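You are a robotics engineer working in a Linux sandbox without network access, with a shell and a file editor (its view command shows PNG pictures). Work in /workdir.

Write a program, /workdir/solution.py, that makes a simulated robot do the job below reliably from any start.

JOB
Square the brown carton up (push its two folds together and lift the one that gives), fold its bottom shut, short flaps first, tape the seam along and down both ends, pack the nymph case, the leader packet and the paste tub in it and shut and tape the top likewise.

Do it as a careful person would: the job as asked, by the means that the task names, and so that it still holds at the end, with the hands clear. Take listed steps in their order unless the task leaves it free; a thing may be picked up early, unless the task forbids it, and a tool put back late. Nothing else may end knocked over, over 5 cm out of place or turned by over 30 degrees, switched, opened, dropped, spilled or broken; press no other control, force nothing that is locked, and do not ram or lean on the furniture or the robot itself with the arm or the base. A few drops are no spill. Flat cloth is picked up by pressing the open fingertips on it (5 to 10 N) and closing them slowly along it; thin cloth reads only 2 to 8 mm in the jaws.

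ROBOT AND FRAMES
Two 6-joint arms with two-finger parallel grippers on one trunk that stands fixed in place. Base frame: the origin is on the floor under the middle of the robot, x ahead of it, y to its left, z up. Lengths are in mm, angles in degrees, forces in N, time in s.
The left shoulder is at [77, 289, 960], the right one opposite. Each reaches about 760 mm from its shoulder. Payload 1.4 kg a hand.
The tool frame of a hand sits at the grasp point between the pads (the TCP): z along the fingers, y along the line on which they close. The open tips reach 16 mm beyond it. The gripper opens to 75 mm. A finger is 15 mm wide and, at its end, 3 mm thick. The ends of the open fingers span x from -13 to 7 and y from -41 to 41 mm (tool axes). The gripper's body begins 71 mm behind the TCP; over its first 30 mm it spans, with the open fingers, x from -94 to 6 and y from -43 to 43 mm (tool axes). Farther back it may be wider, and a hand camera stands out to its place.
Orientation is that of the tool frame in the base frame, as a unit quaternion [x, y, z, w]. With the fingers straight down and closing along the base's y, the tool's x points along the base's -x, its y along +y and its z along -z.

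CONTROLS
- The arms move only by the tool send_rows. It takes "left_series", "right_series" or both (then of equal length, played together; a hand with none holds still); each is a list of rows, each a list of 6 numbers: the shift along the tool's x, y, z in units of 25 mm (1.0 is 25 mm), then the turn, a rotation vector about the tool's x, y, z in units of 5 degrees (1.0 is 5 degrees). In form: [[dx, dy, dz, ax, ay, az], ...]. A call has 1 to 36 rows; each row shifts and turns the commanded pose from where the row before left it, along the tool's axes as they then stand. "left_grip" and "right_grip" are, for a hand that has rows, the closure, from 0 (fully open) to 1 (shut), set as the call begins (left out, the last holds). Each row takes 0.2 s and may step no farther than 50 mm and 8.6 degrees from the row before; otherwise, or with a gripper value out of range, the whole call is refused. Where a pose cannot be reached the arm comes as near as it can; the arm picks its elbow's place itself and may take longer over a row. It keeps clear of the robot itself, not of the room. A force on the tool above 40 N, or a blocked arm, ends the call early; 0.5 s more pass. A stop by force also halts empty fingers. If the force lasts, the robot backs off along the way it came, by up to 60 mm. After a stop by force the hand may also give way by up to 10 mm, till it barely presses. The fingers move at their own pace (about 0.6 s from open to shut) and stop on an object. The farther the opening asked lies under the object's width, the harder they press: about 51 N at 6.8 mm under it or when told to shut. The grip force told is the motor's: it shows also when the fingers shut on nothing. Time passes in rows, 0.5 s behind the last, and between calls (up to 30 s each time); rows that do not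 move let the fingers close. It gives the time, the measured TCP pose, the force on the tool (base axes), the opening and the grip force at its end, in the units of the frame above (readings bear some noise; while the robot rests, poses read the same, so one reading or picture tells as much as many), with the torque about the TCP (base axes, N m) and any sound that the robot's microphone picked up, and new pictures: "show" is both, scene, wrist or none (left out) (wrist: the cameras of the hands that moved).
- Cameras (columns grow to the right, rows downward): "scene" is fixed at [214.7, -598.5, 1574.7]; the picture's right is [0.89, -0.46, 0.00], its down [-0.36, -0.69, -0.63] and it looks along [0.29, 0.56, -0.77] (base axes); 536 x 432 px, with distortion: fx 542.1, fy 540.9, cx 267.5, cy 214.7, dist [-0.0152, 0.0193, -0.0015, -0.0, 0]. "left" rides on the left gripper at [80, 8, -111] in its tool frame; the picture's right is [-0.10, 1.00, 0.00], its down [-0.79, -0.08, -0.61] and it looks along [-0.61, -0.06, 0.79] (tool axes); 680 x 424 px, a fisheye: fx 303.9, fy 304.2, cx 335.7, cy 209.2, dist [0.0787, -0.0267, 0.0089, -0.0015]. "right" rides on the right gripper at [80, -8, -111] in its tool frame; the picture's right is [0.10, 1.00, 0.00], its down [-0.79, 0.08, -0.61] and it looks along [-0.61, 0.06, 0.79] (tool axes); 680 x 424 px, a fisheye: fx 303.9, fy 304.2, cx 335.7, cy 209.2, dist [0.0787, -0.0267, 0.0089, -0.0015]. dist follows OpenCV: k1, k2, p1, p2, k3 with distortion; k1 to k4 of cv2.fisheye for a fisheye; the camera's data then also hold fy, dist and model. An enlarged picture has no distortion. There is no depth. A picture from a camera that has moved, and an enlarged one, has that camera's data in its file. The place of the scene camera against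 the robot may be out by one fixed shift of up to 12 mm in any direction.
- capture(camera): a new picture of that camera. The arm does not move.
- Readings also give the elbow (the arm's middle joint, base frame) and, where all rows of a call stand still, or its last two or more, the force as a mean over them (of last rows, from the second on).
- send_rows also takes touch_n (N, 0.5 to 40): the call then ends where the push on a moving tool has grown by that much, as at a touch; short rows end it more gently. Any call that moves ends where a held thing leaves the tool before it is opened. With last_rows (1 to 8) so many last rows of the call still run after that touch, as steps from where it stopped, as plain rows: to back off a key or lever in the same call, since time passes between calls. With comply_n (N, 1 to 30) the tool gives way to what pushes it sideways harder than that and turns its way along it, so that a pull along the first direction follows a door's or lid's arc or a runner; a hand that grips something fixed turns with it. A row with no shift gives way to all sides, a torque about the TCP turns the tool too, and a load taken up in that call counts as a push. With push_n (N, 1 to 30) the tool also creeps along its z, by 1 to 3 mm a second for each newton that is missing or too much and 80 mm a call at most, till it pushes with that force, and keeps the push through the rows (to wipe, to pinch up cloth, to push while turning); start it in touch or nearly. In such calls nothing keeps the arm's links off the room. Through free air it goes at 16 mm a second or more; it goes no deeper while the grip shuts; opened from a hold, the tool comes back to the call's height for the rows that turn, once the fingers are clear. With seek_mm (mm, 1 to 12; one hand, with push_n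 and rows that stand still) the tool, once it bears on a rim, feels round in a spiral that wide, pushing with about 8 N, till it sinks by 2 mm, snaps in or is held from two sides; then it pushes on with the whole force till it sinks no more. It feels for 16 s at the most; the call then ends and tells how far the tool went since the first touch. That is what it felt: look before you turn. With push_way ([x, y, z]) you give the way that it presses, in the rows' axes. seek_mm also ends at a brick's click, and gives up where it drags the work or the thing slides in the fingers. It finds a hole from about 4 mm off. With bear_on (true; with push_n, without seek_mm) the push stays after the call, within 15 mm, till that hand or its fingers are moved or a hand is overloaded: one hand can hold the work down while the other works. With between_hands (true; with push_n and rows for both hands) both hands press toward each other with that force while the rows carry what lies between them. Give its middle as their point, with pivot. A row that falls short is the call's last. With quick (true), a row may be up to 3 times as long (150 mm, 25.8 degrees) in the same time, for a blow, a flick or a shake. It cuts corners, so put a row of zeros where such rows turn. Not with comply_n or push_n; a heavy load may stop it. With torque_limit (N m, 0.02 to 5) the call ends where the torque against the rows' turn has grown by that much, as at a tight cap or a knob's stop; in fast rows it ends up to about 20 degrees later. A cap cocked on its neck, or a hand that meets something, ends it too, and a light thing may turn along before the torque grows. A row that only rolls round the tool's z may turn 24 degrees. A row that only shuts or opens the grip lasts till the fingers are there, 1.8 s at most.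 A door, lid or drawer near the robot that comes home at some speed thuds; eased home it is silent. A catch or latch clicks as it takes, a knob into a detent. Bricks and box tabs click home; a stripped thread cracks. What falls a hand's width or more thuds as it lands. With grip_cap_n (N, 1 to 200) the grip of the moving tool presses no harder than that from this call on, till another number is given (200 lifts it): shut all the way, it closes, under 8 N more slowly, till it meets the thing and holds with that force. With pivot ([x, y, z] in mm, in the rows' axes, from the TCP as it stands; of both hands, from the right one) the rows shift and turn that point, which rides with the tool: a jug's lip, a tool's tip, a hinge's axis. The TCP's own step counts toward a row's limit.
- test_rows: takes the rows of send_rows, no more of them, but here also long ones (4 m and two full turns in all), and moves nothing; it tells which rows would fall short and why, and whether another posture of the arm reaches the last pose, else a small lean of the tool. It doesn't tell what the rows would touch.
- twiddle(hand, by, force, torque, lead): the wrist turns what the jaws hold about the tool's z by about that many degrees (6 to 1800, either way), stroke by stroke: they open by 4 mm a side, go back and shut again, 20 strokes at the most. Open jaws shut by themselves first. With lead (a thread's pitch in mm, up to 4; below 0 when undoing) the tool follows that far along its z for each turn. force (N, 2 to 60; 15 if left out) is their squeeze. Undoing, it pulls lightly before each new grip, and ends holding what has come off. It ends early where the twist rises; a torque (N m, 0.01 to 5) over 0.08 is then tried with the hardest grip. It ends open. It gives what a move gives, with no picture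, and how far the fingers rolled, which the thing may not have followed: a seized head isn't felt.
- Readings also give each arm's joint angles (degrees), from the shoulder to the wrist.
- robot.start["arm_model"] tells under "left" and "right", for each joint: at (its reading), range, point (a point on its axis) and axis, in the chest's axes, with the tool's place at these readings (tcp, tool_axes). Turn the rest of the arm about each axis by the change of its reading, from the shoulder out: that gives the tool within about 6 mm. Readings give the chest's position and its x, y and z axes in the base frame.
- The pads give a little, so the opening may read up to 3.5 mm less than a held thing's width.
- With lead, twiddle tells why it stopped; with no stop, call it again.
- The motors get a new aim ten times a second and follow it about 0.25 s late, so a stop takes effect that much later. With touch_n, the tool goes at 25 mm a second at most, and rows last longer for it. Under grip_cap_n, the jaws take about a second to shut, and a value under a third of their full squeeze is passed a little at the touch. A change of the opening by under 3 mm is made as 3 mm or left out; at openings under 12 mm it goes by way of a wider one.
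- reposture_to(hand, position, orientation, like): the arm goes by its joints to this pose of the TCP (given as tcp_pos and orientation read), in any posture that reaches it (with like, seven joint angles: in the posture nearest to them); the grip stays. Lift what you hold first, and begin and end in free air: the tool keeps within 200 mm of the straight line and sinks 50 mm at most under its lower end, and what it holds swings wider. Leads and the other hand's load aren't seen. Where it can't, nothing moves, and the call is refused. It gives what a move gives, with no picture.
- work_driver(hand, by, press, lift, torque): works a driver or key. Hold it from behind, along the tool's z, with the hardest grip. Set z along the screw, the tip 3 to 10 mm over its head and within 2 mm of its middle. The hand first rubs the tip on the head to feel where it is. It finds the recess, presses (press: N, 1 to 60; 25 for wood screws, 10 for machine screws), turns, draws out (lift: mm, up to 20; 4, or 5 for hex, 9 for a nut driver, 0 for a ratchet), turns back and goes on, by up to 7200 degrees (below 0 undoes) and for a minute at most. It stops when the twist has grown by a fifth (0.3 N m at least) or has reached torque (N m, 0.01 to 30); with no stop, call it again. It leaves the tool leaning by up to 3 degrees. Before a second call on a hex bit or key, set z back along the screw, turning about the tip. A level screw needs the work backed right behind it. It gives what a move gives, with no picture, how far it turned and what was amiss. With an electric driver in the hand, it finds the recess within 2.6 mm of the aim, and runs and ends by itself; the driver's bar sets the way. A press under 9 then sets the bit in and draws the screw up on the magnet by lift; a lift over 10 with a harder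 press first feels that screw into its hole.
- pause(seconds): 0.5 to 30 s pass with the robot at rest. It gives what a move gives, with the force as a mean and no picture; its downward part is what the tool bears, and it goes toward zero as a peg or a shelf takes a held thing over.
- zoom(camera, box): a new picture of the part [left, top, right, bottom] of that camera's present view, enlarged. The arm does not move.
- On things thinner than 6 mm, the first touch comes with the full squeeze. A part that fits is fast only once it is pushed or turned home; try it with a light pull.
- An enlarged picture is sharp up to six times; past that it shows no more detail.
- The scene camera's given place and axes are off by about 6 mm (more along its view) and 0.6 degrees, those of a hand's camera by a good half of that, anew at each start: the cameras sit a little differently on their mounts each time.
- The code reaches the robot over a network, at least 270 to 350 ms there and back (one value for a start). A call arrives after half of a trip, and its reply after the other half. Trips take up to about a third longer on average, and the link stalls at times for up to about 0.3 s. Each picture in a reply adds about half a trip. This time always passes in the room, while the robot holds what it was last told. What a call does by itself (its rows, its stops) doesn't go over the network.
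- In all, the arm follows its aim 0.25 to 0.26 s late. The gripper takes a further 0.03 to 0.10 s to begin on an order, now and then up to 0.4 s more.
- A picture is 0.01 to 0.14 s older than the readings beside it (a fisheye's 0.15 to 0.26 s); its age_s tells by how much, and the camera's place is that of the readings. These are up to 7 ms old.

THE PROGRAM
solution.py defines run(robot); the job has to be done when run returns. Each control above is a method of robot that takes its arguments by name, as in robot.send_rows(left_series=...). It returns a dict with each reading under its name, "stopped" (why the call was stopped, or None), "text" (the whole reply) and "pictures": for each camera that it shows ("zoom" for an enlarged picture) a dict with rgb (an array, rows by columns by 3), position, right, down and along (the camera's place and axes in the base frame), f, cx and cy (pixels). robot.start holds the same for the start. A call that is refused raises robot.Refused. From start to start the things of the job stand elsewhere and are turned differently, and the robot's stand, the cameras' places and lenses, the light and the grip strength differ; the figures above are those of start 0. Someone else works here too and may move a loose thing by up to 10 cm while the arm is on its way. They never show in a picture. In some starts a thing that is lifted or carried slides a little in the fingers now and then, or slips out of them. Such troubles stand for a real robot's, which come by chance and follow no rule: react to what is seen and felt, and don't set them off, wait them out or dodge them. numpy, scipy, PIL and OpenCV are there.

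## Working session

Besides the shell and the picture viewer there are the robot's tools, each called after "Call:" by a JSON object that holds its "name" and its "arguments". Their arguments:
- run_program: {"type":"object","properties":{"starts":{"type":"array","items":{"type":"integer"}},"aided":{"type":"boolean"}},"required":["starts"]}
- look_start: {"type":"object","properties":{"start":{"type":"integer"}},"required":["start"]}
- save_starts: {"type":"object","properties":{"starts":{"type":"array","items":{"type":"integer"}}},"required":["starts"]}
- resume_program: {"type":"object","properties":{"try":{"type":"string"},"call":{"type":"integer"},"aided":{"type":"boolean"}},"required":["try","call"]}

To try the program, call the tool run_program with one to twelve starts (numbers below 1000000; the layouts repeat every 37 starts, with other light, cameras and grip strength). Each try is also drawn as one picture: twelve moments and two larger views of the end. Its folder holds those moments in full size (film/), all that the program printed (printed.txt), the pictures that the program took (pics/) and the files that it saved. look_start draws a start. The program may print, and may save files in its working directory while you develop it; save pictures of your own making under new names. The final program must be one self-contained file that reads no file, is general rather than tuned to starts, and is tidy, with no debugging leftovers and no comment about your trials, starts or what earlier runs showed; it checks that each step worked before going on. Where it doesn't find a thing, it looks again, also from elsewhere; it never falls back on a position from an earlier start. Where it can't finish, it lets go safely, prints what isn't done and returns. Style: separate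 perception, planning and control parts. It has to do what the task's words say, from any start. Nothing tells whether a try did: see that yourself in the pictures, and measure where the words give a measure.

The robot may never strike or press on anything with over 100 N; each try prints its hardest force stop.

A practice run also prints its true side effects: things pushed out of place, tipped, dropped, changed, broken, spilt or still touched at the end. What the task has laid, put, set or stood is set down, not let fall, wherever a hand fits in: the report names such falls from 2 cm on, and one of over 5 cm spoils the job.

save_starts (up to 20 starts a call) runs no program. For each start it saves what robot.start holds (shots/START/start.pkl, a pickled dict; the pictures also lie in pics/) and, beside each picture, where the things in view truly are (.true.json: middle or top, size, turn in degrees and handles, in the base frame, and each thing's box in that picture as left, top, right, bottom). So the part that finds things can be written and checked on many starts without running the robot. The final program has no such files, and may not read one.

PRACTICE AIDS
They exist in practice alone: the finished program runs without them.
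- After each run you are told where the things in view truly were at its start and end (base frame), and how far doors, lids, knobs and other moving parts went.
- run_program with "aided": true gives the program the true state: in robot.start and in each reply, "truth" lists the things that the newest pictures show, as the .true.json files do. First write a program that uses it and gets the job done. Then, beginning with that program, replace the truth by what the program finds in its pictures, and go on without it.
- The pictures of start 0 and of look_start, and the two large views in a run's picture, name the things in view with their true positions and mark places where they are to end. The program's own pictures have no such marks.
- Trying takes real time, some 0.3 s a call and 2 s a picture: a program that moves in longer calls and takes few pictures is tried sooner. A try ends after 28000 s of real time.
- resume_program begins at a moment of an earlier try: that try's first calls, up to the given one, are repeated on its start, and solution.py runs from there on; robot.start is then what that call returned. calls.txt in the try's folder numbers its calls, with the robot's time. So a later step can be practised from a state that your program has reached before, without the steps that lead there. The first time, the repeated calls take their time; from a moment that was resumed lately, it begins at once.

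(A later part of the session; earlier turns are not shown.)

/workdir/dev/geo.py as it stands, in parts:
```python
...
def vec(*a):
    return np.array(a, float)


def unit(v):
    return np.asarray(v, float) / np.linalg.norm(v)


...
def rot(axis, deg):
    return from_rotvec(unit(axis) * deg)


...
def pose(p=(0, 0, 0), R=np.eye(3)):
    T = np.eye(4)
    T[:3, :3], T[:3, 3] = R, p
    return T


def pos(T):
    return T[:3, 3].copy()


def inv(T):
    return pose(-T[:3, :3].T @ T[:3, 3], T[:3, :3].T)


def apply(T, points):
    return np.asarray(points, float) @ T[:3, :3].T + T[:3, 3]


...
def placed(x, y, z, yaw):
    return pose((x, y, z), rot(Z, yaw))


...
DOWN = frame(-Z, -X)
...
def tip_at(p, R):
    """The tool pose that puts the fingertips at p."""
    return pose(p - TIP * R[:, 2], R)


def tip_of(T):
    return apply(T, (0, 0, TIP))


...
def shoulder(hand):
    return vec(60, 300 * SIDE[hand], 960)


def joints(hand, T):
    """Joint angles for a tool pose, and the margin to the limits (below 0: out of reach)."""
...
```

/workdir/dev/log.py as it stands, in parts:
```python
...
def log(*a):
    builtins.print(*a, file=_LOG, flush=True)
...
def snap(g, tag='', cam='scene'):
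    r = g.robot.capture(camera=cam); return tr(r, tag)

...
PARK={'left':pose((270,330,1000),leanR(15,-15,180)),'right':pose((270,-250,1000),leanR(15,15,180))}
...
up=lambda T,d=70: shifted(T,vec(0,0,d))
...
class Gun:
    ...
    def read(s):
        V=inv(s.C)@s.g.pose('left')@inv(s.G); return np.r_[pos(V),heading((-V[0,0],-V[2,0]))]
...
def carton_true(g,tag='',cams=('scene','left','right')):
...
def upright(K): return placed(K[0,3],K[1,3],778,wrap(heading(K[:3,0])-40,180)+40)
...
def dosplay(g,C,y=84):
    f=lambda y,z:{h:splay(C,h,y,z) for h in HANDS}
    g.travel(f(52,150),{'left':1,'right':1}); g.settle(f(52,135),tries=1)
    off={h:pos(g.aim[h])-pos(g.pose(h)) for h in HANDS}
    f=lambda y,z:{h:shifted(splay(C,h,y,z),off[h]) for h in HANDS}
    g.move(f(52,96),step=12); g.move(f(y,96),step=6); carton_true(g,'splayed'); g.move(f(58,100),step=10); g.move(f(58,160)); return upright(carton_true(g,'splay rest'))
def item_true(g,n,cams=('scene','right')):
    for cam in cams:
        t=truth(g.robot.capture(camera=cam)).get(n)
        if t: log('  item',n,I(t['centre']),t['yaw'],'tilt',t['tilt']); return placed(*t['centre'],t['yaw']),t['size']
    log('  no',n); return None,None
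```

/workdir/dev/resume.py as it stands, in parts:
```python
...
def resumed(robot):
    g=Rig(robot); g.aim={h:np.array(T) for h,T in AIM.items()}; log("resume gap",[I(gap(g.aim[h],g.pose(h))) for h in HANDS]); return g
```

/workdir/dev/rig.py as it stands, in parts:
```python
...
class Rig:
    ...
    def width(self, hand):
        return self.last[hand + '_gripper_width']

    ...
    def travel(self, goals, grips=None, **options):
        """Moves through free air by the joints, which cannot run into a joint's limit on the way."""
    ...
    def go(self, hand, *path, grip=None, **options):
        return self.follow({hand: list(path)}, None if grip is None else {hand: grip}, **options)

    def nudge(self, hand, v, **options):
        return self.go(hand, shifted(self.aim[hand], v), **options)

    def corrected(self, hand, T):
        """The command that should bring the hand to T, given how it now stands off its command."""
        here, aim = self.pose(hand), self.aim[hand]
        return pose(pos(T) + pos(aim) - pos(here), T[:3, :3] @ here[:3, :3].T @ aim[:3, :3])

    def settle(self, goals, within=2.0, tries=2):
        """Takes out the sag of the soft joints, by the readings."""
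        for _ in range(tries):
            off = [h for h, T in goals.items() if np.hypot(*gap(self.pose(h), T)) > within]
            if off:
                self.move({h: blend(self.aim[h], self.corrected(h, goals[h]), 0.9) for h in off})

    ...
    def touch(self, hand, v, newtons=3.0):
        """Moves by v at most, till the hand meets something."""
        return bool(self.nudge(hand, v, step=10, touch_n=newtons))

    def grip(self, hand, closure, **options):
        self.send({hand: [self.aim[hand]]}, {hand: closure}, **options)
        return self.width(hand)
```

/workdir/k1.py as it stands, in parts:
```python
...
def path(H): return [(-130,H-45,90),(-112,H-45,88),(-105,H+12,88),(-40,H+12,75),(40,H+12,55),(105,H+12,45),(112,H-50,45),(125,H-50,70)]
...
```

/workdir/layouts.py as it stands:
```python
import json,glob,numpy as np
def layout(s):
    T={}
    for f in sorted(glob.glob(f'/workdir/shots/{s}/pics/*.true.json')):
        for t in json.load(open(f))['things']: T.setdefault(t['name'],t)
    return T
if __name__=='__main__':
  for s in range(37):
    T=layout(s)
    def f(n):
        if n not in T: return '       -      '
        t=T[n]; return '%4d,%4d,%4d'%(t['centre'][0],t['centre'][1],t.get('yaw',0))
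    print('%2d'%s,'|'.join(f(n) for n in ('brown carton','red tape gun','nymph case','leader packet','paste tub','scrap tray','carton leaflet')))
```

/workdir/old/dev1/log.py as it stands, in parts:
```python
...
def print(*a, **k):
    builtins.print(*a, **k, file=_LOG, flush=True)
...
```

```bash
cd /workdir; cat dev/log.py; echo ------; cat dev/x.py; cat dev/resume.py
```

```text
import builtins, pickle
np.set_printoptions(precision=1, suppress=True, linewidth=200)
_LOG = open('log.txt', 'w')
_HIST = open('hist.pkl', 'wb')
def log(*a):
    builtins.print(*a, file=_LOG, flush=True)
def I(v): return ','.join(str(int(round(x))) for x in v)
_N = [0]
def trace(g, hands):
    _N[0] += 1
    r = g.last
    pickle.dump(dict(aim=dict(g.aim), r={k: v for k, v in r.items() if k != 'pictures'}), _HIST); _HIST.flush()
    s = ''
    for h in hands:
        P, A = g.pose(h), g.aim[h]
        s += f" {h[0]} {I(pos(P))} d{I(pos(P)-pos(A))} r{I(rotvec(P@inv(A)))} F{I(g.force(h))} w{g.width(h):.0f} m{joints(h,A)[1]:.0f}"
    st = str(r['stopped'] or '')
    if 'changed by as much' in st: st = 'touch' + ('M' if 'measured' in st else '')
    extra = [l[:12]+l[-75:] if 'reach' in l else l for l in r['text'].split('\n') if any(k in l for k in ('sound', 'heard', 'fell short', 'falls short', 'out of reach'))]
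    log(f"#{_N[0]} t{r['clock']:.0f}{s} {st[:90]} {' '.join(extra)[:150]}")
def truth(r):
    return {t['name'].replace('brown carton', 'c').replace(' flap', '').replace('bottom', 'b').replace('top', 't'): t for t in r.get('truth', [])}
def tr(r, tag=''):
    T = truth(r); s = []
    f = lambda n: (f"{T[n]['now']:.0f}" if n in T else '-')
    s.append('walls ' + '/'.join(f('c ' + w + ' wall') for w in ('left', 'right', 'back')))
    for e in 'bt': s.append(e + ' l/r/f/b ' + '/'.join(f(f'c {w} {e}') for w in ('left', 'right', 'front', 'back')))
    for n in ('c', 'red tape gun'):
        if n in T: t = T[n]; s.append(f"{n[-3:]}={I(t['centre'])} y{t['yaw']:.0f} t{t.get('tilt')}")
    for n in T:
        if 'tape' in n and n != 'red tape gun': s.append(str(T[n]))
    log('   T', tag, ' | '.join(s))
    return T
def snap(g, tag='', cam='scene'):
    r = g.robot.capture(camera=cam); return tr(r, tag)

def aimR(az,lean,xaz):
    return rot(rot(Z,az)@-Y,lean)@rot(Z,xaz-180)@DOWN
def leanR(lx,ly,xaz): return from_rotvec(vec(ly,-lx,0))@rot(Z,xaz-180)@DOWN
def standing(T,z=846):
    for a,b in (('c','c back wall'),('c left wall','c right wall')):
        if a in T and b in T:
            c=(vec(*T[a]['centre'])+vec(*T[b]['centre']))/2
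            yaw=T['c']['yaw'] if 'c' in T else heading(vec(*T[a]['centre'])-vec(*T[b]['centre']))
            return placed(c[0],c[1],z,wrap(yaw-45,180)+45)
def project(pic, P):
    P = np.atleast_2d(np.asarray(P, float)) - np.asarray(pic['position'], float)
    c = P @ np.array([pic['right'], pic['down'], pic['along']], float).T
    x, y = c[:, 0] / c[:, 2], c[:, 1] / c[:, 2]
    d = pic.get('dist')
    if d is not None and pic.get('model') == 'fisheye':
        r = np.hypot(c[:, 0], c[:, 1]) + 1e-9; t = np.arctan2(r, c[:, 2])
        s = t * (1 + d[0] * t**2 + d[1] * t**4 + d[2] * t**6 + d[3] * t**8) / r
        x, y = c[:, 0] * s, c[:, 1] * s
    return np.c_[pic['cx'] + pic['f'] * x, pic['cy'] + pic['f'] * y]
def zoom_at(g, cam, P, half, tag=''):
    r = g.robot.capture(camera=cam); T = tr(r, tag); pic = r['pictures'][cam]
    u, v = project(pic, P)[0]
    H, W = pic['rgb'].shape[:2]
    a = half * W / H
    u = min(max(u, a), W - a); v = min(max(v, half), H - half)
    g.robot.zoom(camera=cam, box=[int(u - a), int(v - half), int(u + a), int(v + half)])
    return T
def gunT(s,z,al):
    u=-(cos(al)*X+sin(al)*Z); v=-sin(al)*X+cos(al)*Z
    return pose((s,0,z),np.column_stack([u,v,np.cross(u,v)]))
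def gunG(lam,gu=-195): return pose((gu,33.5,-3),rot(Y,-lam)@DOWN@rot(Z,180))
def gun_lying(T):
    t=T['red tape gun']; return placed(*t['centre'],t['yaw'])@pose((141.5,-50.5,0))
def lying_frame(T):
    c=T['c']; yaw=c['yaw']+180; w=T.get('c left wall',{'now':87})['now']
    l=rot(Z,yaw)@X; a=np.cross(l,Z)
    return pose(vec(*c['centre'])+68*Z+l*70*cos(w)*-1,np.column_stack([l,-Z,-a]))
def tipflap(C,out,half,hz,a,r,along,R):
    side=np.cross(Z,out)
    p=out*(half-r*sin(a)+8.5*cos(a))+Z*(hz+r*cos(a)+8.5*sin(a))+side*along
    return C@tip_at(p,R)
PARK={'left':pose((270,330,1000),leanR(15,-15,180)),'right':pose((270,-250,1000),leanR(15,15,180))}
def stand(g,near,z=846,tag=''):
    T=snap(g,tag)
    for a,b in (('c','c back wall'),('c left wall','c right wall')):
        if a in T and b in T and 'centre' in T[a] and 'centre' in T[b]:
            c=(vec(*T[a]['centre'])+vec(*T[b]['centre']))/2
            yaw=T['c']['yaw'] if 'c' in T else heading(vec(*T[a]['centre'])-vec(*T[b]['centre']))
            return placed(c[0],c[1],z,wrap(yaw-near,180)+near)
def pushflap(h,C,out,half,hz,a,r,along,R,F):
    n=C[:3,:3]@(out*cos(a)+Z*sin(a))
    return pressing(h,tipflap(C,out,half,hz,a,r,along,R),-F*n)
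up=lambda T,d=70: shifted(T,vec(0,0,d))
def ramp(C,out,slope,o,z,along=0,roll=0,skew=0):
    """tip corner at out*o, z; the sloping finger side rises inward by slope"""
    d=unit(-out+Z*math.tan(math.radians(slope))+X*math.tan(math.radians(skew)))
    R=rot(d,roll)@frame(d,Z)@frame(vec(-cos(39),0,-sin(39)),-Z).T
    return C@pose(out*o+Z*z+X*along-R@vec(-10,0,16),R)
def rampflap(h,C,out,a,F=0,roll=0,along=0,lift=0,skew=0,half=70,hz=46,second=False,inward=0):
    eo,ez=half-70*sin(a)+3.5*cos(a),hz+70*cos(a)+3.5*sin(a)
    if second: s=float(np.interp(a,(20,50),(28,0))); o=max(38,eo+24)
    else: s=float(np.interp(a,(50,88),(28,0))); o=max(60,eo+24)
    T=ramp(C,out,s,o-inward,ez-(o-eo)*math.tan(math.radians(s))+lift,along,roll,skew)
    th=float(np.interp(a,(25,55),(18,0)))
    return pressing(h,T,-F*(Z*cos(th)+C[:3,:3]@out*sin(th)),apply(C,out*eo+Z*ez+X*(along+(o-eo)*math.tan(math.radians(skew))))) if F else T
def getgun(g,U=None):
    g.move({'left':pose((300,400,980),leanR(20,0,180))})
    U=placed(454,415,759,0)@pose((141.5,-50.5,0))
    N=pose((-200,33.5,-3),rot(Y,-10)@DOWN)
    g.go('left',shifted(U@N,vec(0,0,70)),grip=0.2); g.settle({'left':shifted(U@N,vec(0,0,70))})
    g.go('left',g.corrected('left',U@N),step=20); g.grip('left',1)
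    about=pose((-130,50,0))
    path=[shifted(U@about@pose(R=rot(Z,a))@inv(about)@N,vec(0,0,12)) for a in np.linspace(0,-62,6)]
    g.go('left',*path,step=20,turn=5); g.nudge('left',vec(0,0,-12)); g.grip('left',0.2)
    g.nudge('left',vec(0,0,80)); T=snap(g,'turned',cam='left'); U=gun_lying(T)
    G=gunG(5)
    u=shifted(U@G,vec(0,0,80))
    g.go('left',pose(pos(u),DOWN),u); g.settle({'left':u})
    g.go('left',g.corrected('left',U@G),step=20); g.grip('left',1)
    g.nudge('left',vec(0,0,150),step=15)
def gun_true(g,T):
    """gun pose from the truth's centre and handle, rolled as the hand reads"""
    U=g.pose('left')@inv(gunG(5)); t=T.get('red tape gun')
    if t is None: return U
    a=unit(apply(U,(-235.5,33.5,0))-apply(U,(-141.5,50.5,0))); b=unit(vec(*t['handles'][0])-vec(*t['centre']))
    R=from_rotvec(np.degrees(np.cross(a,b)))@U[:3,:3]
    return pose(vec(*t['centre'])-R@vec(-141.5,50.5,0),R)
def gunaim(C,s,z,al,push=(0,0),y=0,G=None,off=np.zeros(6)):
    G=gunG(5) if G is None else G
    U=C@pose((0,y,0))@gunT(s,z,al)
    T=loaded('left',U@G,[(5*Z,apply(U,(-130,48,0))),(C[:3,:3]@vec(push[0],0,push[1]),pos(U))])
    return forward('left',joints('left',T)[0]+off)[0]
class Gun:
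    def __init__(s,g,C,G): s.g,s.C,s.G,s.bias=g,C,G,np.zeros(4)
    def read(s):
        V=inv(s.C)@s.g.pose('left')@inv(s.G); return np.r_[pos(V),heading((-V[0,0],-V[2,0]))]
    def to(s,x,z,al,push=(0,0),y=0,gain=0.6,step=8,**o):
        b=s.bias
        st=s.g.go('left',gunaim(s.C,x+b[0],z+b[2],al+b[3],push,y+b[1],s.G),step=step,turn=4,**o)
        e=vec(x,y,z,al)-s.read(); e*=vec(push[0]==0,1,push[1]==0,1)
        s.bias=np.clip(b+gain*e,-20,20); return st
    def look(s,tag='',box=None):
        T=snap(s.g,tag,'left'); U=inv(s.C)@gun_true(s.g,T)
        log('  roller',I(pos(U)),'al',round(heading((-U[0,0],-U[2,0]))),'read',I(s.read()),'bias',I(s.bias))
        if box: s.g.robot.zoom(camera='scene',box=box)
MOUNT={h:pose((80,8*SIDE[h],-111),frame(vec(-0.61,-0.06*SIDE[h],0.79),vec(-0.10*SIDE[h],1,0))) for h in HANDS}
def look_from(h,eye,target,rolls=range(0,360,10)):
    d=unit(vec(*target)-eye); R=frame(d,X if abs(d[0])<0.9 else Y)
    Ts=[pose(eye,rot(d,a)@R)@inv(MOUNT[h]) for a in rolls]
    return max(Ts,key=lambda T:joints(h,T)[1])
def carton_true(g,tag='',cams=('scene','left','right')):
    T={}
    loc={'c':(0,72,0),'c back wall':(0,-72,0),'c left wall':(102,0,0),'c right wall':(-102,0,0)}
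    for cam in cams:
        T.update(truth(g.robot.capture(camera=cam)))
        ks=[k for k in loc if k in T]
        if len(ks)>=3: break
    else: log('  no carton',list(T)); return None
    A=np.array([loc[k] for k in ks],float); B=np.array([T[k]['centre'] for k in ks])
    R=Rotation.align_vectors(B-B.mean(0),A-A.mean(0))[0].as_matrix()
    K=pose(B.mean(0)-R@A.mean(0),R)
    f=lambda n: (f"{T[n]['now']:.0f}" if n in T else '-')
    log('  K',tag,I(pos(K)),'ydir',round(heading(R[:,1])),'ytilt',round(math.degrees(math.asin(R[2,1]))),'roll',round(heading((R[2,2],-R[2,0]))),'w',f('c left wall'),' '.join(e+' '+'/'.join(f(f'c {w} {e}') for w in ('left','right','front','back')) for e in 'bt'))
    return K
def rollpath(C,h,th,F,spin=0.0,out=0,lean=38,P=(-83,136),end=placed(375,10,730,5)):
    lift=np.interp(th,(0,30,50,65,72),(0,0,15,15,0))
    E=blend(C@pose((103,0,-116)),end,min(1,th/60))
    p=Z*lift+rot(Y,th)@vec(P[0]-103,SIDE[h]*(74.5+out),P[1])
    R=rot(Y,spin*(min(max(th,30),70)-50)+{'left':-10,'right':-25}[h])@rot(X,-SIDE[h]*lean)@DOWN
    T=E@tip_at(p,R)
    return pressing(h,T,-SIDE[h]*F*E[:3,1]) if F else T
def tips_in(g,K):
    if K is not None: log('     tips',[I(apply(inv(K),tip_of(g.pose(h)))) for h in HANDS])
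def pinchG(h,xn=40,beta=15,depth=22): return pose((xn,SIDE[h]*72,116-depth),rot(Y,beta)@DOWN)
def roll2(N0,C,t,clear=10):
    th=90*(1-t); y0=heading(N0[:3,1])-90; yaw=y0+(heading(C[:3,0])-y0)*t
    p=pos(N0)+t*(pos(C)-pos(N0)); p[2]=730+103.5*sin(th)+50*cos(th)+clear
    return pose(p,rot(Z,yaw)@rot(Y,-th))
def upright(K): return placed(K[0,3],K[1,3],778,wrap(heading(K[:3,0])-40,180)+40)
def short(C,h,a,F=0,r=43):
    t=np.clip((a-80)/50,0,1)
    R=leanR(-10+5*t,-25+3*t,90) if h=='left' else leanR(45-20*t,0,180)
    return pushflap(h,C,SIDE[h]*X,100,42,a,r,0,R,F)
def splay(C,h,y,z): return C@tip_at(vec(-40,SIDE[h]*y,z),rot(Y,-10 if h=='left' else -20)@rot(X,-SIDE[h]*25)@DOWN)
def dosplay(g,C,y=84):
    f=lambda y,z:{h:splay(C,h,y,z) for h in HANDS}
    g.travel(f(52,150),{'left':1,'right':1}); g.settle(f(52,135),tries=1)
    off={h:pos(g.aim[h])-pos(g.pose(h)) for h in HANDS}
    f=lambda y,z:{h:shifted(splay(C,h,y,z),off[h]) for h in HANDS}
    g.move(f(52,96),step=12); g.move(f(y,96),step=6); carton_true(g,'splayed'); g.move(f(58,100),step=10); g.move(f(58,160)); return upright(carton_true(g,'splay rest'))
def item_true(g,n,cams=('scene','right')):
    for cam in cams:
        t=truth(g.robot.capture(camera=cam)).get(n)
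        if t: log('  item',n,I(t['centre']),t['yaw'],'tilt',t['tilt']); return placed(*t['centre'],t['yaw']),t['size']
    log('  no',n); return None,None
------
def run(robot):
    g=resumed(robot); h='right'
    C=upright(carton_true(g,'up')); C=dosplay(g,C); g.travel(PARK)
    A,size=item_true(g,'nymph case')
    R=rot(Z,13)@rot(Y,-40)@DOWN
    P=tip_at(vec(*pos(A)[:2],756),R)
    g.travel({h:up(P,50)}); g.settle({h:up(P,15)},tries=1); g.touch(h,-Z*30,4); g.nudge(h,vec(-45,0,0),step=8); item_true(g,'nymph case')
    g.nudge(h,Z*60)
    for n,off,ty,flip,floor in (('nymph case',27,35,1,-44),('leader packet',6,-34,-1,-17),('paste tub',0,43,1,-17)):
        A,size=item_true(g,n)
        if n=='paste tub': A=placed(*pos(A),10)
        Ts=[A@pose(R=rot(Z,a))@tip_at(vec(-off,0,size[2]/2-13),rot(Y,-l)@DOWN) for l in (0,5) for a in (0,180)]
        T=max(Ts,key=lambda T:min(8,joints(h,up(T,40))[1])); log(joints(h,T))
        g.travel({h:up(T,50)},{h:0}); g.settle({h:up(T,30)}); g.go(h,g.corrected(h,T),step=12); log(g.grip(h,1,grip_cap_n=20)); g.nudge(h,Z*40,step=15)
        f=lambda y,z: C@tip_at(vec(0,y,z),rot(Z,-90*flip)@DOWN)
        top=f(ty*0.6,150); log(joints(h,top),joints(h,f(ty,0)))
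        g.go(h,pose((420,-150,top[2,3]),g.aim[h][:3,:3])); g.travel({h:top}); g.settle({h:top}); snap(g,'over',h)
        g.go(h,g.corrected(h,f(ty*0.8,90)),g.corrected(h,f(ty,60)),step=15); g.settle({h:f(ty,40)})
        g.touch(h,Z*(floor+size[2]-13-40-5),4); log('tips',apply(inv(C),tip_of(g.pose(h)))); item_true(g,n,('right',))
        g.grip(h,1-(g.width(h)+9)/75); item_true(g,n,('right',)); g.nudge(h,Z*150,step=20); C=upright(carton_true(g,'packed',('right','scene'))); A,_=item_true(g,n,('right',))
        if A is not None: log('  in carton',apply(inv(C),pos(A)))
        g.go(h,pose((420,-150,top[2,3]),g.aim[h][:3,:3]))
AIM={'left': [[-0.9661202212285367, 0.03387977877146364, 0.2558590993568934, 270.0], [-0.033879778771463566, 0.9661202212285366, -0.2558590993568933, 330.0], [-0.2558590993568934, -0.2558590993568934, -0.9322404424570732, 1000.0], [0.0, 0.0, 0.0, 1.0]], 'right': [[-0.966120221228536, -0.0338797787714636, 0.2558590993568932, 270.0], [0.03387977877146359, 0.966120221228536, 0.2558590993568931, -250.0], [-0.2558590993568931, 0.2558590993568932, -0.9322404424570725, 1000.0], [0.0, 0.0, 0.0, 1.0]]}
def resumed(robot):
    g=Rig(robot); g.aim={h:np.array(T) for h,T in AIM.items()}; log("resume gap",[I(gap(g.aim[h],g.pose(h))) for h in HANDS]); return g
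```

View /workdir/start0/pics/000_scene.png

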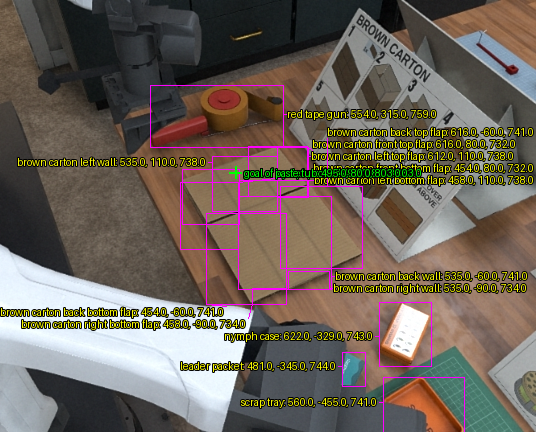

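```bash
cd /workdir; cat dev/sq.py; for r in 024 025 032 034 036 037 039 040 041 045 049 051; do echo "=== $r"; f=$(ls -d runs/${r}_*)/solution.py; awk '/^def run\(/{p=1} p' $f | grep -v '^AIM' ; done
```

```text
def square_exp(g, c, upto=(20,40,65,90), zr=3):
    RR={'left':rot(X,-35)@DOWN,'right':rot(X,35)@DOWN}
    def at(h,tip): return tip-16*RR[h][:,2],RR[h]
    def tipof(h): p,R=g.pose(h); return p+16*R[:,2]
    g.quiet=True
    g.both({'left':at('left',c+vec(0,110,100)),'right':at('right',c+vec(0,-300,100))},{'left':1,'right':1})
    g.both({'left':at('left',c+vec(0,110,25)),'right':at('right',c+vec(0,-300,20))})
    zt={}
    for h in SIDE:
        g.touch(h,g.cmd[h][0]-vec(0,0,40),3); zt[h]=tipof(h)[2]
    g.go('left',*at('left',vec(c[0],c[1]+60,zt['left']+1)),step=8)
    g.go('right',*at('right',vec(c[0],c[1]-295,zt['right']+zr+3)),step=8)
    g.go('right',g.cmd['right'][0]+vec(0,3,zt['right']+zr-tipof('right')[2]),step=8)
    g.touch('right',g.cmd['right'][0]+vec(0,40,0),3)
    tip={h:tipof(h) for h in SIDE}; print(zt,tip)
    for k,(F,lift) in enumerate([(5,0),(10,0),(12,6),(15,12),(15,24)]):
        want={h:at(h,tip[h]+vec(0,0,lift if h=='right' else 0)) for h in SIDE}
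        r=g.both({h:pressing(h,*want[h],vec(0,-SIDE[h]*F,-2 if h=='left' else 0),16*RR[h][:,2]) for h in SIDE},step=4,turn=2)
        print(F,lift,tipof('left'),tipof('right'),g.force('left'),g.force('right'))
    g.quiet=False
    g.snap()
    B=vec(c[0],tip['right'][1]+143,zt['right']+1)
    def arc(a,rad): return B+vec(0,-rad*math.cos(math.radians(a)),rad*math.sin(math.radians(a)))
    g.both({'left':pressing('left',*at('left',tip['left']),vec(0,-3,-2)),'right':at('right',arc(12,130))},step=4,turn=2)
    prev=12
    for a in upto:
        g.play({'right':[at('right',arc(b,130)) for b in np.linspace(prev,a,6)[1:]]}); prev=a
        g.snap(a)
    return arc,at
=== 024
def run(robot):
    g=Rig(robot)
    g.move({'left':shifted(g.aim['left'],vec(0,40,130)),'right':shifted(g.aim['right'],vec(0,-40,80))})
    g.move(PARK)
    turn1(g,placed(410,50,846,38))
    C=stand(g,36); log(pos(C))
    RS={'left':leanR(-5,-27,90),'right':leanR(45,0,180)}
    def short(h,a,r=50): return tipflap(C,SIDE[h]*X,100,42,a,r,0,RS[h])
    up=lambda T,d=70: shifted(T,vec(0,0,d))
    g.move({h:up(short(h,-25)) for h in HANDS},{'left':1,'right':1})
    g.move({h:short(h,-25) for h in HANDS},step=15); g.settle({h:short(h,-25) for h in HANDS}); snap(g,'short')
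    for a in (5,25,45,65,85,95,95):
        g.track({h:[short(h,a)] for h in HANDS}); snap(g,a)
    g.follow({h:[short(h,a) for a in (80,55)]+[up(short(h,55),60)] for h in HANDS},step=15); snap(g,'out')
    RL={'left':leanR(15,-35,180),'right':leanR(36,36,206)}
    def long(h,a,s,r=52): return tipflap(C,SIDE[h]*Y,70,46,a,r,-SIDE[h]*s,RL[h])
    def hold(s,z,lean): return C@tip_at(vec(s,22,z),leanR(lean,0,0))
    g.go('right',up(long('right',-25,40),60),long('right',-25,40))
    g.go('left',hold(64,150,45)); g.go('left',hold(64,105,45)); g.settle({'left':hold(64,105,45)}); snap(g,'hold')
    g.lead={h:np.zeros(6) for h in HANDS}
    for p in ((64,75,45),(62,52,48),(58,45,54),(58,45,54)):
        g.track({'left':[hold(*p)]}); snap(g,p)
    for a in (5,20,35,45):
        g.track({'right':[long('right',a,40)]}); snap(g,a)

=== 025
def run(robot):
    g=Rig(robot)
    T=snap(g)
    G=pose((-30,-68,84),frame(vec(1,0,-1),vec(-1,0,-1)))
    C=g.pose('right')@inv(G); C=placed(*pos(C)[:2],846,heading(C[:3,0])); log(pos(C),heading(C[:3,0]))
    def P(s,up=0): return C@tip_at(vec(s,45,20+up),leanR(0,-55,90))
    g.go('left',P(165,100),P(165),grip=1)
    for s in (108,90,70,55):
        g.go('left',P(s),step=8); snap(g,s)
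        g.go('left',P(135),step=10); snap(g,'out')
    g.go('left',P(150,100))
    g.nudge('right',vec(0,0,25),step=10); snap(g,'lift'); g.nudge('right',vec(15,0,0),step=10);g.nudge('right',vec(-15,0,0),step=10); snap(g,'shake')
    g.nudge('right',vec(0,0,-25),step=10); snap(g,'down')
    g.grip('right',0.5); g.go('right',g.aim['right']@pose((0,0,-120))); g.move(PARK); snap(g)

=== 032
def run(robot):
    g=Rig(robot)
    C=stand(g,36); log(pos(C))
    def short(h,a,F=0,r=43):
        t=np.clip((a-80)/50,0,1)
        R=leanR(-10+5*t,-25+3*t,90) if h=='left' else leanR(45-20*t,0,180)
        return pushflap(h,C,SIDE[h]*X,100,42,a,r,0,R,F)
    g.move({h:up(short(h,-25),62) for h in HANDS},{'left':1,'right':1})
    g.move({h:short(h,-25) for h in HANDS},step=15)
    for A in ((0,15,30,45,60,75,90),(105,120,135),(145,),(155,)):
        g.follow({h:[short(h,a,min(5.5,a/4) if a<80 else 4) for a in A] for h in HANDS},step=8); snap(g,A)
    robot.pause(seconds=15)
    g.follow({h:[short(h,a) for a in (130,105,80,55)]+[up(short(h,55),60)] for h in HANDS},step=15)
    C=stand(g,36); log(pos(C))
    RL={'left':leanR(15,-38,180),'right':leanR(20,38,180)}
    def long(h,a,F=0,r=48): return pushflap(h,C,SIDE[h]*Y,70,46,a,r,0,RL[h],F)
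    g.travel({h:up(long(h,-25),60) for h in HANDS})
    g.move({h:long(h,-25) for h in HANDS},step=15)
    for a,F in ((0,2),(10,7),(20,9),(30,9),(45,8),(60,7)):
        if g.move({h:long(h,a,F) for h in HANDS},step=8): break
        snap(g,a)

=== 034
def run(robot):
    g=Rig(robot); h='right'
    C=stand(g,36); log(pos(C))
    f=lambda a,F=0,lift=0,inw=0: rampflap(h,C,-Y,a,F,-35,0,lift,inward=inw)
    g.travel({'left':PARK['left'],h:f(0,0,35,-12)})
    g.settle({h:f(0,0,22,-12)},tries=1)
    for a,F in ((5,3),(12,6),(20,8),(30,8),(45,8),(60,8),(75,8),(90,8)):
        if g.go(h,f(a,F,0,5),step=8): return
        snap(g,a)
    robot.pause(seconds=5)
    g.go(h,f(70),f(45),f(45,0,40),f(0,0,60))
    C=stand(g,36); log(pos(C))
    f=lambda a,F=0,lift=0,inw=0: rampflap(h,C,Y,a,F,35,30,lift,second=True,inward=inw)
    g.travel({h:f(0,0,60)})
    g.settle({h:f(0,0,22,-12)},tries=1)
    for a,F in ((5,3),(12,6),(20,8),(30,8),(45,8),(60,12),(75,14),(90,15)):
        if g.go(h,f(a,F,0,5 if a<40 else 0),step=8): return
        snap(g,a)

=== 036
def run(robot):
    g=resumed(robot); h='right'
    C=placed(407.5,42.5,846,36.5)
    g.nudge(h,vec(0,0,70),step=15)
    g.move({h:hold(C,110,o=38)}); g.settle({h:hold(C,110,o=38)},tries=1)
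    g.go(h,hold(C,80,8,o=35),hold(C,65,12,o=28),step=8); snap(g,'',h)
    g.go(h,hold(C,55,14),step=8); snap(g,'',h)
    g.go(h,hold(C,49,14),step=8); snap(g,'',h)
    getgun(g)
    G=gunG(5); goal=C@gunT(-160,100,92)@G
    g.go('left',pose((290,330,1100),g.aim['left'][:3,:3]),goal,step=20,turn=5); g.settle({'left':goal})
    goal=C@gunT(-145,5,92)@G
    g.go('left',g.corrected('left',goal),step=20); g.settle({'left':goal})
    T=snap(g,'vertical','left'); log(T.get('red tape gun')); snap(g,'',h); snap(g)

=== 037
def run(robot):
    g=resumed(robot); h='right'
    C=placed(421,17,846,37); cx,cy=C[:3,0],C[:3,1]
    def look(tag,zoom=True):
        T=snap(g,tag,'left'); U=inv(C)@gun_true(g,T); V=inv(C)@g.pose('left')@inv(gunG(5))
        log('  roller',I(pos(U)),'read',I(pos(V)),'al',round(heading((-U[0,0],-U[2,0]))),'w',U[:3,2].round(2).tolist())
        if zoom: zoom_at(g,'scene',apply(C,(-100,0,30)),45); snap(g,'',h)
    look('a',0)
    g.nudge(h,cy*40,step=10)
    C=stand(g,36); log(pos(C)); cx,cy=C[:3,0],C[:3,1]
    look('b',0)
    g.nudge('left',vec(0,0,20)); g.touch('left',cx*60,5); look('touch')
    g.nudge('left',cx*8+Z*25,step=8); look('up')
    g.nudge('left',Z*25,step=8); look('up')

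=== 039
def run(robot):
    g=resumed(robot); h='right'
    C=placed(403.5,40.5,846,37); cx,cy=C[:3,0],C[:3,1]
    def look(tag,zoom=True,at=-60):
        T=snap(g,tag,'left'); U=inv(C)@gun_true(g,T); V=inv(C)@g.pose('left')@inv(gunG(5))
        log('  roller',I(pos(U)),'read',I(pos(V)),'al',round(heading((-U[0,0],-U[2,0]))),'w',U[:3,2].round(2).tolist())
        if zoom: 
            g.robot.zoom(camera='scene',box=[270,130,420,250])
    g.nudge('left',Z*12-cy*6-cx*6,step=8); look('edge',0)
    g.nudge('left',Z*6-cx*2,step=8); look('edge',0)
    g.nudge('left',Z*3+cx*3,step=8); look('edge',1)
    g.nudge('left',-Z*12,step=8); look('press',0)
    g.nudge('left',-Z*12,step=8); look('press',0)
    g.nudge('left',cx*12,step=8); look('along',0)
    g.nudge('left',cx*15,step=8); look('along',1)
    g.nudge('left',cx*30,step=8); look('along',1)

=== 040
def run(robot):
    g=resumed(robot); h='right'
    C=placed(403.5,40.5,846,37); cx,cy=C[:3,0],C[:3,1]
    def look(tag,zoom=True,at=-60):
        T=snap(g,tag,'left'); U=inv(C)@gun_true(g,T); V=inv(C)@g.pose('left')@inv(gunG(5))
        log('  roller',I(pos(U)),'read',I(pos(V)),'al',round(heading((-U[0,0],-U[2,0]))),'w',U[:3,2].round(2).tolist())
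        if zoom: g.robot.zoom(camera='scene',box=[180,110,420,300])
    off=joints('left',g.aim['left'])[0]-joints('left',gunaim(C,-22,57,93,(0,-6),5))[0]; log(off)
    def gun(s,z,al,push,y=8): return gunaim(C,s,z,al,push,y,off=off)
    g.nudge(h,Z*50,step=12); g.nudge(h,Z*10-cy*100,step=25)
    g.travel({h:pose((330,-250,1000),leanR(15,15,180))}); look('let go')
    g.go('left',gun(20,58,75,(0,-6)),step=10,turn=4); look('')
    g.go('left',gun(70,58,45,(0,-6)),step=10,turn=4); look('')
    P=C@tip_at(vec(-40,-48,50),leanR(20,25,180))
    g.travel({h:up(P,50)}); g.go(h,pressing(h,P,-12*Z),step=12); look('held',0)
    g.go('left',gun(105,58,36,(0,-6)),step=10,turn=4); look('')
    g.go('left',gun(118,55,35,(-3,-3)),gun(122,42,35,(-4,0)),step=6,turn=4); look('')
    g.go('left',gun(122,20,35,(-4,0)),step=6,turn=4); look('',0)
    g.go('left',gun(122,-5,35,(-4,0)),step=6,turn=4); look('')

=== 041
def run(robot):
    g=resumed(robot); h='right'
    C=placed(405,38,845,37)
    n=Gun(g,C,gunG(5)); n.look()
    n.C=shifted(C,C[:3,:3]@vec(10,14,0)); B=[130,110,400,330]
    n.to(80,60,42,(0,-6)); n.look()
    n.to(98,60,36,(0,-6)); n.look()
    n.to(112,57,34,(0,-2)); n.look()
    n.to(120,48,34); n.look()
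    n.to(116,36,34,(-4,0)); n.look('',B)
    n.to(116,15,34,(-4,0)); n.look()
    n.to(116,-8,34,(-4,0)); n.look('',B)
    for al in (45,55,65):
        n.to(116,-8,al,(-4,0)); n.look('',B)

=== 045
def run(robot):
    g=resumed(robot)
    C=placed(400,38,845,40); cx,cy=C[:3,0],C[:3,1]
    g.nudge('left',cx*25+Z*15,step=10); g.nudge('left',Z*100,step=25)
    g.nudge('right',Z*60,step=20); g.travel({'right':PARK['right']})
    about=pose((-130,50,0)); U=placed(454,415,759,0)@pose((141.5,-50.5,0))@about@pose(R=rot(Z,-62))@inv(about)
    G=gunG(5)
    g.travel({'left':up(U@G,195)},step=25,turn=6); g.go('left',up(U@G,50),step=25); g.settle({'left':up(U@G,50)})
    snap(g,'over','left')
    g.go('left',g.corrected('left',up(U@G,-3)),step=10); g.grip('left',0.2); g.nudge('left',Z*90); snap(g,'put','left')
    g.travel({'left':PARK['left']})
    K=carton_true(g,'taped'); C=placed(*pos(K),heading(K[:3,0]))
    for h,eye,at in (('right',(-290,-60,120),(-100,0,30)),('left',(230,130,160),(100,0,40))):
        T=look_from(h,apply(C,eye),apply(C,at)); log(joints(h,T))
        if joints(h,T)[1]>0: g.travel({h:T},{h:0}); snap(g,'',h); g.travel({h:PARK[h]})

=== 049
def run(robot):
    g=resumed(robot); h='left'
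    K=carton_true(g,'taped'); C=placed(*pos(K),heading(K[:3,0]))
    f=lambda th,F,out=0: {h:rollpath(C,h,th,F,0.8,out) for h in HANDS}
    g.travel({h:up(T,50) for h,T in f(0,0,18).items()},{'left':1,'right':1})
    g.move(f(0,0,18),step=15); g.settle(f(0,0,18),tries=1)
    g.move(f(0,0),step=5); g.move(f(0,12),step=5)
    for A in ((5,10,15,22,30,38,45),(52,60),(66,72),(78,84,90)):
        if g.follow({h:[f(a,12)[h] for a in A] for h in HANDS},step=10,turn=4): return
        tips_in(g,carton_true(g,A[-1]))
    g.move(f(90,0,18),step=6); g.move({h:up(T,50) for h,T in f(90,0,18).items()})
    K=carton_true(g,'lying'); N0=pose(pos(K),rot(Z,heading(K[:3,1])-90)@rot(Y,-90)); C=placed(400,40,780,40)
    G=pinchG(h,20,18); back=pose((0,0,-52))
    g.go('left',up(g.aim[h],30)); g.travel({'right':PARK['right'],h:up(N0@G@back,120)},{h:0.3})
    g.go(h,N0@G@back); g.settle({h:N0@G@back},tries=1); snap(g,'before',h)
    g.go(h,g.corrected(h,N0@G),step=12); g.settle({h:N0@G},tries=1); carton_true(g,'in')
    log(g.grip(h,1)); carton_true(g,'pinched')
    for A in ((0,),(.12,.25),(.37,.5),(.62,.75),(.87,1)):
        if g.follow({h:[roll2(N0,C,t,22)@G for t in A]},step=15,turn=5): return
        carton_true(g,A[-1])
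    g.go(h,g.corrected(h,C@G),step=6); carton_true(g,'down')
    g.grip(h,0.5); g.go(h,g.aim[h]@back); g.travel({h:PARK[h]}); carton_true(g,'free')

=== 051
def run(robot):
    g=resumed(robot)
    C=upright(carton_true(g,'up'))
    C=dosplay(g,C)
    g.travel({h:up(short(C,h,-25),62) for h in HANDS},{'left':1,'right':1})
    g.move({h:short(C,h,-25) for h in HANDS},step=15)
    def fold(A,tag):
        assert not g.follow({h:[short(C,h,a,min(5.5,a/4) if a<80 else 4) for a in A] for h in HANDS},step=8); carton_true(g,tag,('left',))
    def back(A): g.follow({h:[short(C,h,a) for a in A] for h in HANDS},step=12); carton_true(g,'rest',('left',))
    fold((0,15,30),'30'); fold((45,60,75,90,105,120,135),'max')
    for k in range(4):
        back((105,80,55))
        fold((75,90,105,120,135),'max')
    robot.pause(seconds=15); back((105,80,55))
    robot.pause(seconds=20); carton_true(g,'later')
```

```bash
cd /workdir; cat > k13.py <<'E'
exec(open('dev/geo.py').read())
np.set_printoptions(precision=0,suppress=True)
h='right'
for cx,cy in ((395,30),(430,40),(470,40)):
    C=placed(cx,cy,778,41)
    for flip,ty in ((1,35),(-1,-34),(1,43)):
        print(cx,flip,ty,[ (z,l,round(joints(h,C@tip_at(vec(0,ty*0.6,z),rot(rot(Z,-41)@unit(vec(-0.7,0.7,0)),-l)@rot(Z,-90*flip)@DOWN))[1])) for z,l in ((150,0),(150,10),(135,0),(135,10),(100,0),(50,0),(0,0))])
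E
python3 k13.py; python3 - <<'E'
import sys; sys.path.insert(0,'/workdir')
from layouts import layout
print(layout(20))
E
```

```text
395 1 35 [(150, 0, -1), (150, 10, 21), (135, 0, 3), (135, 10, 24), (100, 0, 12), (50, 0, 22), (0, 0, 27)]
395 -1 -34 [(150, 0, -2), (150, 10, 20), (135, 0, 2), (135, 10, 23), (100, 0, 11), (50, 0, 22), (0, 0, 31)]
395 1 43 [(150, 0, -1), (150, 10, 21), (135, 0, 3), (135, 10, 24), (100, 0, 12), (50, 0, 22), (0, 0, 27)]
430 1 35 [(150, 0, -16), (150, 10, 14), (135, 0, -12), (135, 10, 18), (100, 0, -1), (50, 0, 13), (0, 0, 22)]
430 -1 -34 [(150, 0, -17), (150, 10, 13), (135, 0, -12), (135, 10, 17), (100, 0, -3), (50, 0, 12), (0, 0, 22)]
430 1 43 [(150, 0, -16), (150, 10, 14), (135, 0, -12), (135, 10, 18), (100, 0, -1), (50, 0, 13), (0, 0, 22)]
470 1 35 [(150, 0, -44), (150, 10, -3), (135, 0, -38), (135, 10, 4), (100, 0, -26), (50, 0, -12), (0, 0, -3)]
470 -1 -34 [(150, 0, -43), (150, 10, -4), (135, 0, -37), (135, 10, 5), (100, 0, -25), (50, 0, -11), (0, 0, -2)]
470 1 43 [(150, 0, -44), (150, 10, -3), (135, 0, -38), (135, 10, 4), (100, 0, -26), (50, 0, -12), (0, 0, -2)]
{'brown carton': {'name': 'brown carton', 'centre': [435.0, 180.0, 732.0], 'size': [200.0, 91.0, 4.0], 'yaw': -90.0, 'tilt': 0, 'foot_top_z': [730.0, 733.0]}, 'nymph case': {'name': 'nymph case', 'centre': [571.0, -183.0, 743.0], 'size': [96.0, 56.0, 26.0], 'yaw': -118.0, 'tilt': 0, 'foot_top_z': [730.0, 756.0], 'box': [157, 218, 209, 256]}, 'brown carton inside': {'name': 'brown carton inside', 'top': [395.0, 180.0, 803.0], 'size': [188.0, 128.0], 'yaw': -90.0}, 'leader packet': {'name': 'leader packet', 'centre': [448.0, -245.0, 744.0], 'size': [80.0, 52.0, 28.0], 'yaw': -86.0, 'tilt': 0, 'foot_top_z': [730.0, 758.0], 'box': [97, 170, 153, 212]}, 'paste tub': {'name': 'paste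 tub', 'centre': [355.0, -228.0, 746.0], 'size': [45.0, 45.0, 32.0], 'yaw': 38.0, 'tilt': 0, 'foot_top_z': [730.0, 762.0], 'box': [87, 125, 123, 164]}, 'spool nut': {'name': 'spool nut', 'centre': [460.0, -555.0, 775.0], 'size': [16.0, 16.0, 18.0], 'yaw': -90.0, 'tilt': 0, 'foot_top_z': [766.0, 784.0], 'box': [20, 219, 29, 230]}, 'reel spool': {'name': 'reel spool', 'centre': [460.0, -555.0, 759.0], 'size': [59.0, 59.0, 37.0], 'yaw': -130.0, 'tilt': 0, 'foot_top_z': [741.0, 778.0], 'box': [14, 204, 42, 231]}, 'reel frame': {'name': 'reel frame', 'centre': [466.0, -555.0, 754.0], 'size': [60.0, 72.0, 38.0], 'yaw': -90.0, 'tilt': 0, 'foot_top_z': [735.0, 773.0], 'box': [21, 201, 51, 233]}, 'scrap tray': {'name': 'scrap tray', 'centre': [460.0, -355.0, 741.0], 'size': [100.0, 80.0, 22.0], 'yaw': -87.0, 'tilt': 0, 'foot_top_z': [730.0, 752.0], 'box': [60, 179, 117, 226]}, 'brown carton front bottom flap': {'name': 'brown carton front bottom flap', 'centre': [354.0, 180.0, 732.0], 'handles': [[326.0, 212.0, 732.0]], 'moves': 'turns', 'axis': [0.0, 1.0, 0.0], 'pivot': [389.0, 180.0, 732.0], 'now': 0.0, 'shut_open': [90.0, 0.0], 'box': [291, 57, 448, 123]}, 'brown carton left bottom flap': {'name': 'brown carton left bottom flap', 'centre': [358.0, 210.0, 738.0], 'handles': [[330.0, 188.0, 739.0]], 'moves': 'turns', 'axis': [0.0, -1.0, 0.03], 'pivot': [393.0, 210.0, 738.0], 'now': 0.0, 'shut_open': [90.0, 0.0], 'box': [340, 59, 450, 128]}, 'brown carton back bottom flap': {'name': 'brown carton back bottom flap', 'centre': [354.0, 40.0, 741.0], 'handles': [[326.0, 8.0, 741.0]], 'moves': 'turns', 'axis': [0.0, -1.0, 0.0], 'pivot': [389.0, 40.0, 741.0], 'now': 0.0, 'shut_open': [90.0, 0.0], 'box': [185, 70, 341, 144]}, 'brown carton right bottom flap': {'name': 'brown carton right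 bottom flap', 'centre': [358.0, 10.0, 734.0], 'handles': [[330.0, 32.0, 733.0]], 'moves': 'turns', 'axis': [0.0, 1.0, -0.03], 'pivot': [393.0, 10.0, 734.0], 'now': -0.0, 'shut_open': [90.0, 0.0]}, 'brown carton left wall': {'name': 'brown carton left wall', 'centre': [435.0, 210.0, 738.0], 'moves': 'turns', 'axis': [-1.0, 0.0, 0.0], 'pivot': [435.0, 140.0, 739.0], 'now': 2.0, 'shut_open': [90.0, 0.0], 'box': [344, 110, 447, 178]}, 'brown carton back wall': {'name': 'brown carton back wall', 'centre': [435.0, 40.0, 741.0], 'moves': 'turns', 'axis': [-1.0, 0.0, 0.0], 'pivot': [435.0, -60.0, 739.0], 'now': 178.0, 'shut_open': [90.0, 0.0], 'box': [202, 121, 351, 194]}, 'brown carton right wall': {'name': 'brown carton right wall', 'centre': [435.0, 10.0, 734.0], 'moves': 'turns', 'axis': [-1.0, 0.0, 0.0], 'pivot': [435.0, 80.0, 733.0], 'now': 2.0, 'shut_open': [90.0, 0.0]}}
```

```bash
cd /workdir; cat > dev/x.py <<'E'
def run(robot):
    g=resumed(robot); h='right'
    C=upright(carton_true(g,'up')); C=dosplay(g,C); g.travel(PARK)
    A,size=item_true(g,'nymph case')
    R=rot(Z,13)@rot(Y,-40)@DOWN
    P=tip_at(vec(*pos(A)[:2],756),R)
    g.travel({h:up(P,50)}); g.settle({h:up(P,15)},tries=1); g.touch(h,-Z*30,4); g.nudge(h,vec(-45,0,0),step=8); item_true(g,'nymph case')
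    g.nudge(h,Z*60)
    for n,off,ty,flip,floor in (('nymph case',27,35,1,-44),('leader packet',6,-34,-1,-17),('paste tub',0,43,1,-17)):
        A,size=item_true(g,n)
        if n=='paste tub': A=placed(*pos(A),10)
        Ts=[A@pose(R=rot(Z,a))@tip_at(vec(-off,0,size[2]/2-13),rot(Y,-l)@DOWN) for l in (0,5) for a in (0,180)]
        T=max(Ts,key=lambda T:min(8,joints(h,up(T,40))[1])); log(joints(h,T))
        g.travel({h:up(T,50)},{h:0}); g.settle({h:up(T,30)}); g.go(h,g.corrected(h,T),step=12); log(g.grip(h,1,grip_cap_n=20)); g.nudge(h,Z*40,step=15)
        out=C[:3,:3].T@unit(np.r_[(pos(C)-shoulder(h))[:2],0])
        f=lambda y,z,l=0: C@tip_at(vec(0,y,z),rot(np.cross(out,Z),l)@rot(Z,-90*flip)@DOWN)
        top=f(ty*0.6,150,10); log(joints(h,top),joints(h,f(ty,0)))
        via=tip_at(vec(400,-150,935),g.aim[h][:3,:3]); log(joints(h,via))
        g.go(h,via); g.travel({h:top}); g.settle({h:top}); snap(g,'over',h)
        g.go(h,g.corrected(h,f(ty*0.8,90)),g.corrected(h,f(ty,60)),step=15); g.settle({h:f(ty,40)})
        g.touch(h,Z*(floor+size[2]-13-40-5),4); log('tips',apply(inv(C),tip_of(g.pose(h)))); item_true(g,n,('right',))
        g.grip(h,1-(g.width(h)+9)/75); item_true(g,n,('right',)); g.go(h,g.corrected(h,f(ty,70)),g.corrected(h,top),step=20); C=upright(carton_true(g,'packed',('right','scene'))); A,_=item_true(g,n,('right',))
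        if A is not None: log('  in carton',apply(inv(C),pos(A)))
        g.travel({h:via})
E
./mk.sh geo log rig resume x; cat mk.sh lg.sh
```

```text
#!/bin/bash
cd /workdir; for f in "$@"; do cat dev/$f.py; echo; done > solution.py; python3 -m py_compile solution.py
#!/bin/bash
d=$(ls -d /workdir/runs/* | tail -1); [ -n "$1" ] && d=$(ls -d /workdir/runs/$1*)
sed 's/STOP stopped in row/STOP row/; s/the force on the tool changed by as much as was asked.*/touch/; s/\[ */[/g; s/  */ /g' $d/log.txt | cut -c1-${W:-220}
```

Call:
{"name": "resume_program", "arguments": {"try": "049_start20", "call": 361, "aided": true}}

```text
start 20: the program ran to its end; ended at 712 s after 84 calls; force stops 0; side effects: none; picture: runs/053_start20/film.png
truly, at the start (base frame, mm): brown carton middle [435.0, 180.0, 732.0], turned -90.0 degrees; nymph case middle [571.0, -183.0, 743.0], turned -118.0 degrees; brown carton inside top [395.0, 180.0, 803.0], turned -90.0 degrees; leader packet middle [448.0, -245.0, 744.0], turned -86.0 degrees; paste tub middle [355.0, -228.0, 746.0], turned 38.0 degrees; spool nut middle [460.0, -555.0, 775.0], turned -90.0 degrees; reel spool middle [460.0, -555.0, 759.0], turned -130.0 degrees; reel frame middle [466.0, -555.0, 754.0], turned -90.0 degrees; scrap tray middle [460.0, -355.0, 741.0], turned -87.0 degrees; brown carton front bottom flap middle [354.0, 180.0, 732.0], turned to 0.0 degrees (shut 90.0, open 0.0); brown carton left bottom flap middle [358.0, 210.0, 738.0], turned to 0.0 degrees (shut 90.0, open 0.0); brown carton back bottom flap middle [354.0, 40.0, 741.0], turned to 0.0 degrees (shut 90.0, open 0.0); brown carton right bottom flap middle [358.0, 10.0, 734.0], turned to -0.0 degrees (shut 90.0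, open 0.0); brown carton left wall middle [435.0, 210.0, 738.0], turned to 2.0 degrees (shut 90.0, open 0.0); brown carton back wall middle [435.0, 40.0, 741.0], turned to 178.0 degrees (shut 90.0, open 0.0); brown carton right wall middle [435.0, 10.0, 734.0], turned to 2.0 degrees (shut 90.0, open 0.0)
truly, at the end (base frame, mm): brown carton middle [356.0, 78.0, 777.0], turned 41.0 degrees; nymph case middle [398.0, 24.0, 747.0], turned 129.0 degrees; brown carton inside top [403.0, 23.0, 738.0], turned 41.0 degrees; leader packet middle [418.0, -2.0, 774.0], turned 131.0 degrees; paste tub middle [379.0, 49.0, 776.0], turned -24.0 degrees; brown carton back top flap middle [448.0, -33.0, 860.0], turned to -1.4 degrees (shut 90.0, open 0.0); brown carton left top flap middle [325.0, -43.0, 855.0], turned to 1.1 degrees (shut 90.0, open 0.0); brown carton back wall middle [448.0, -33.0, 778.0], turned to 89.0 degrees (shut 90.0, open 0.0); brown carton left wall middle [325.0, -44.0, 778.0], turned to 91.0 degrees (shut 90.0, open 0.0); brown carton front top flap middle [356.0, 79.0, 859.0], turned to -1.5 degrees (shut 90.0, open 0.0); brown carton left bottom flap middle [353.0, -21.0, 736.0], turned to 89.9 degrees (shut 90.0, open 0.0); brown carton back bottom flap middle [425.0, -6.0, 732.0], turned to 89.7 degrees (shut 90.0, open 0.0); brown carton right top flap middle [479.0, 89.0, 855.0], turned to -0.0 degrees (shut 90.0, open 0.0); brown carton front bottom flap middle [380.0, 50.0, 732.0], turned to 90.2 degrees (shut 90.0, open 0.0); scrap tray middle [460.0, -355.0, 741.0], turned -87.0 degrees; brown carton right wall middle [480.0, 89.0, 778.0], turned to 91.0 degrees (shut 90.0, open 0.0)
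truly, parts that move: brown carton front bottom flap turns from 90 (shut) to 0 (open) degrees: 0 at the start, 0 to 90.3 on the way, 90.2 at the end; brown carton left bottom flap turns from 90 (shut) to 0 (open) degrees: 0 at the start, 0 to 90 on the way, 89.9 at the end; brown carton back bottom flap turns from 90 (shut) to 0 (open) degrees: 0 at the start, 0 to 89.7 on the way, 89.7 at the end; brown carton right bottom flap turns from 90 (shut) to 0 (open) degrees: -0 at the start, -0 to 91.4 on the way, 91.2 at the end; brown carton left wall turns from 90 (shut) to 0 (open) degrees: 2 at the start, 2 to 91 on the way, 91 at the end; brown carton back wall turns from 90 (shut) to 0 (open) degrees: 178 at the start, 89 to 178 on the way, 89 at the end; brown carton right wall turns from 90 (shut) to 0 (open) degrees: 2 at the start, 2 to 91 on the way, 91 at the end; brown carton left top flap turns from 90 (shut) to 0 (open) degrees: 1.1 at the start, 1.1 to 1.1 on the way, 1.1 at the end
```

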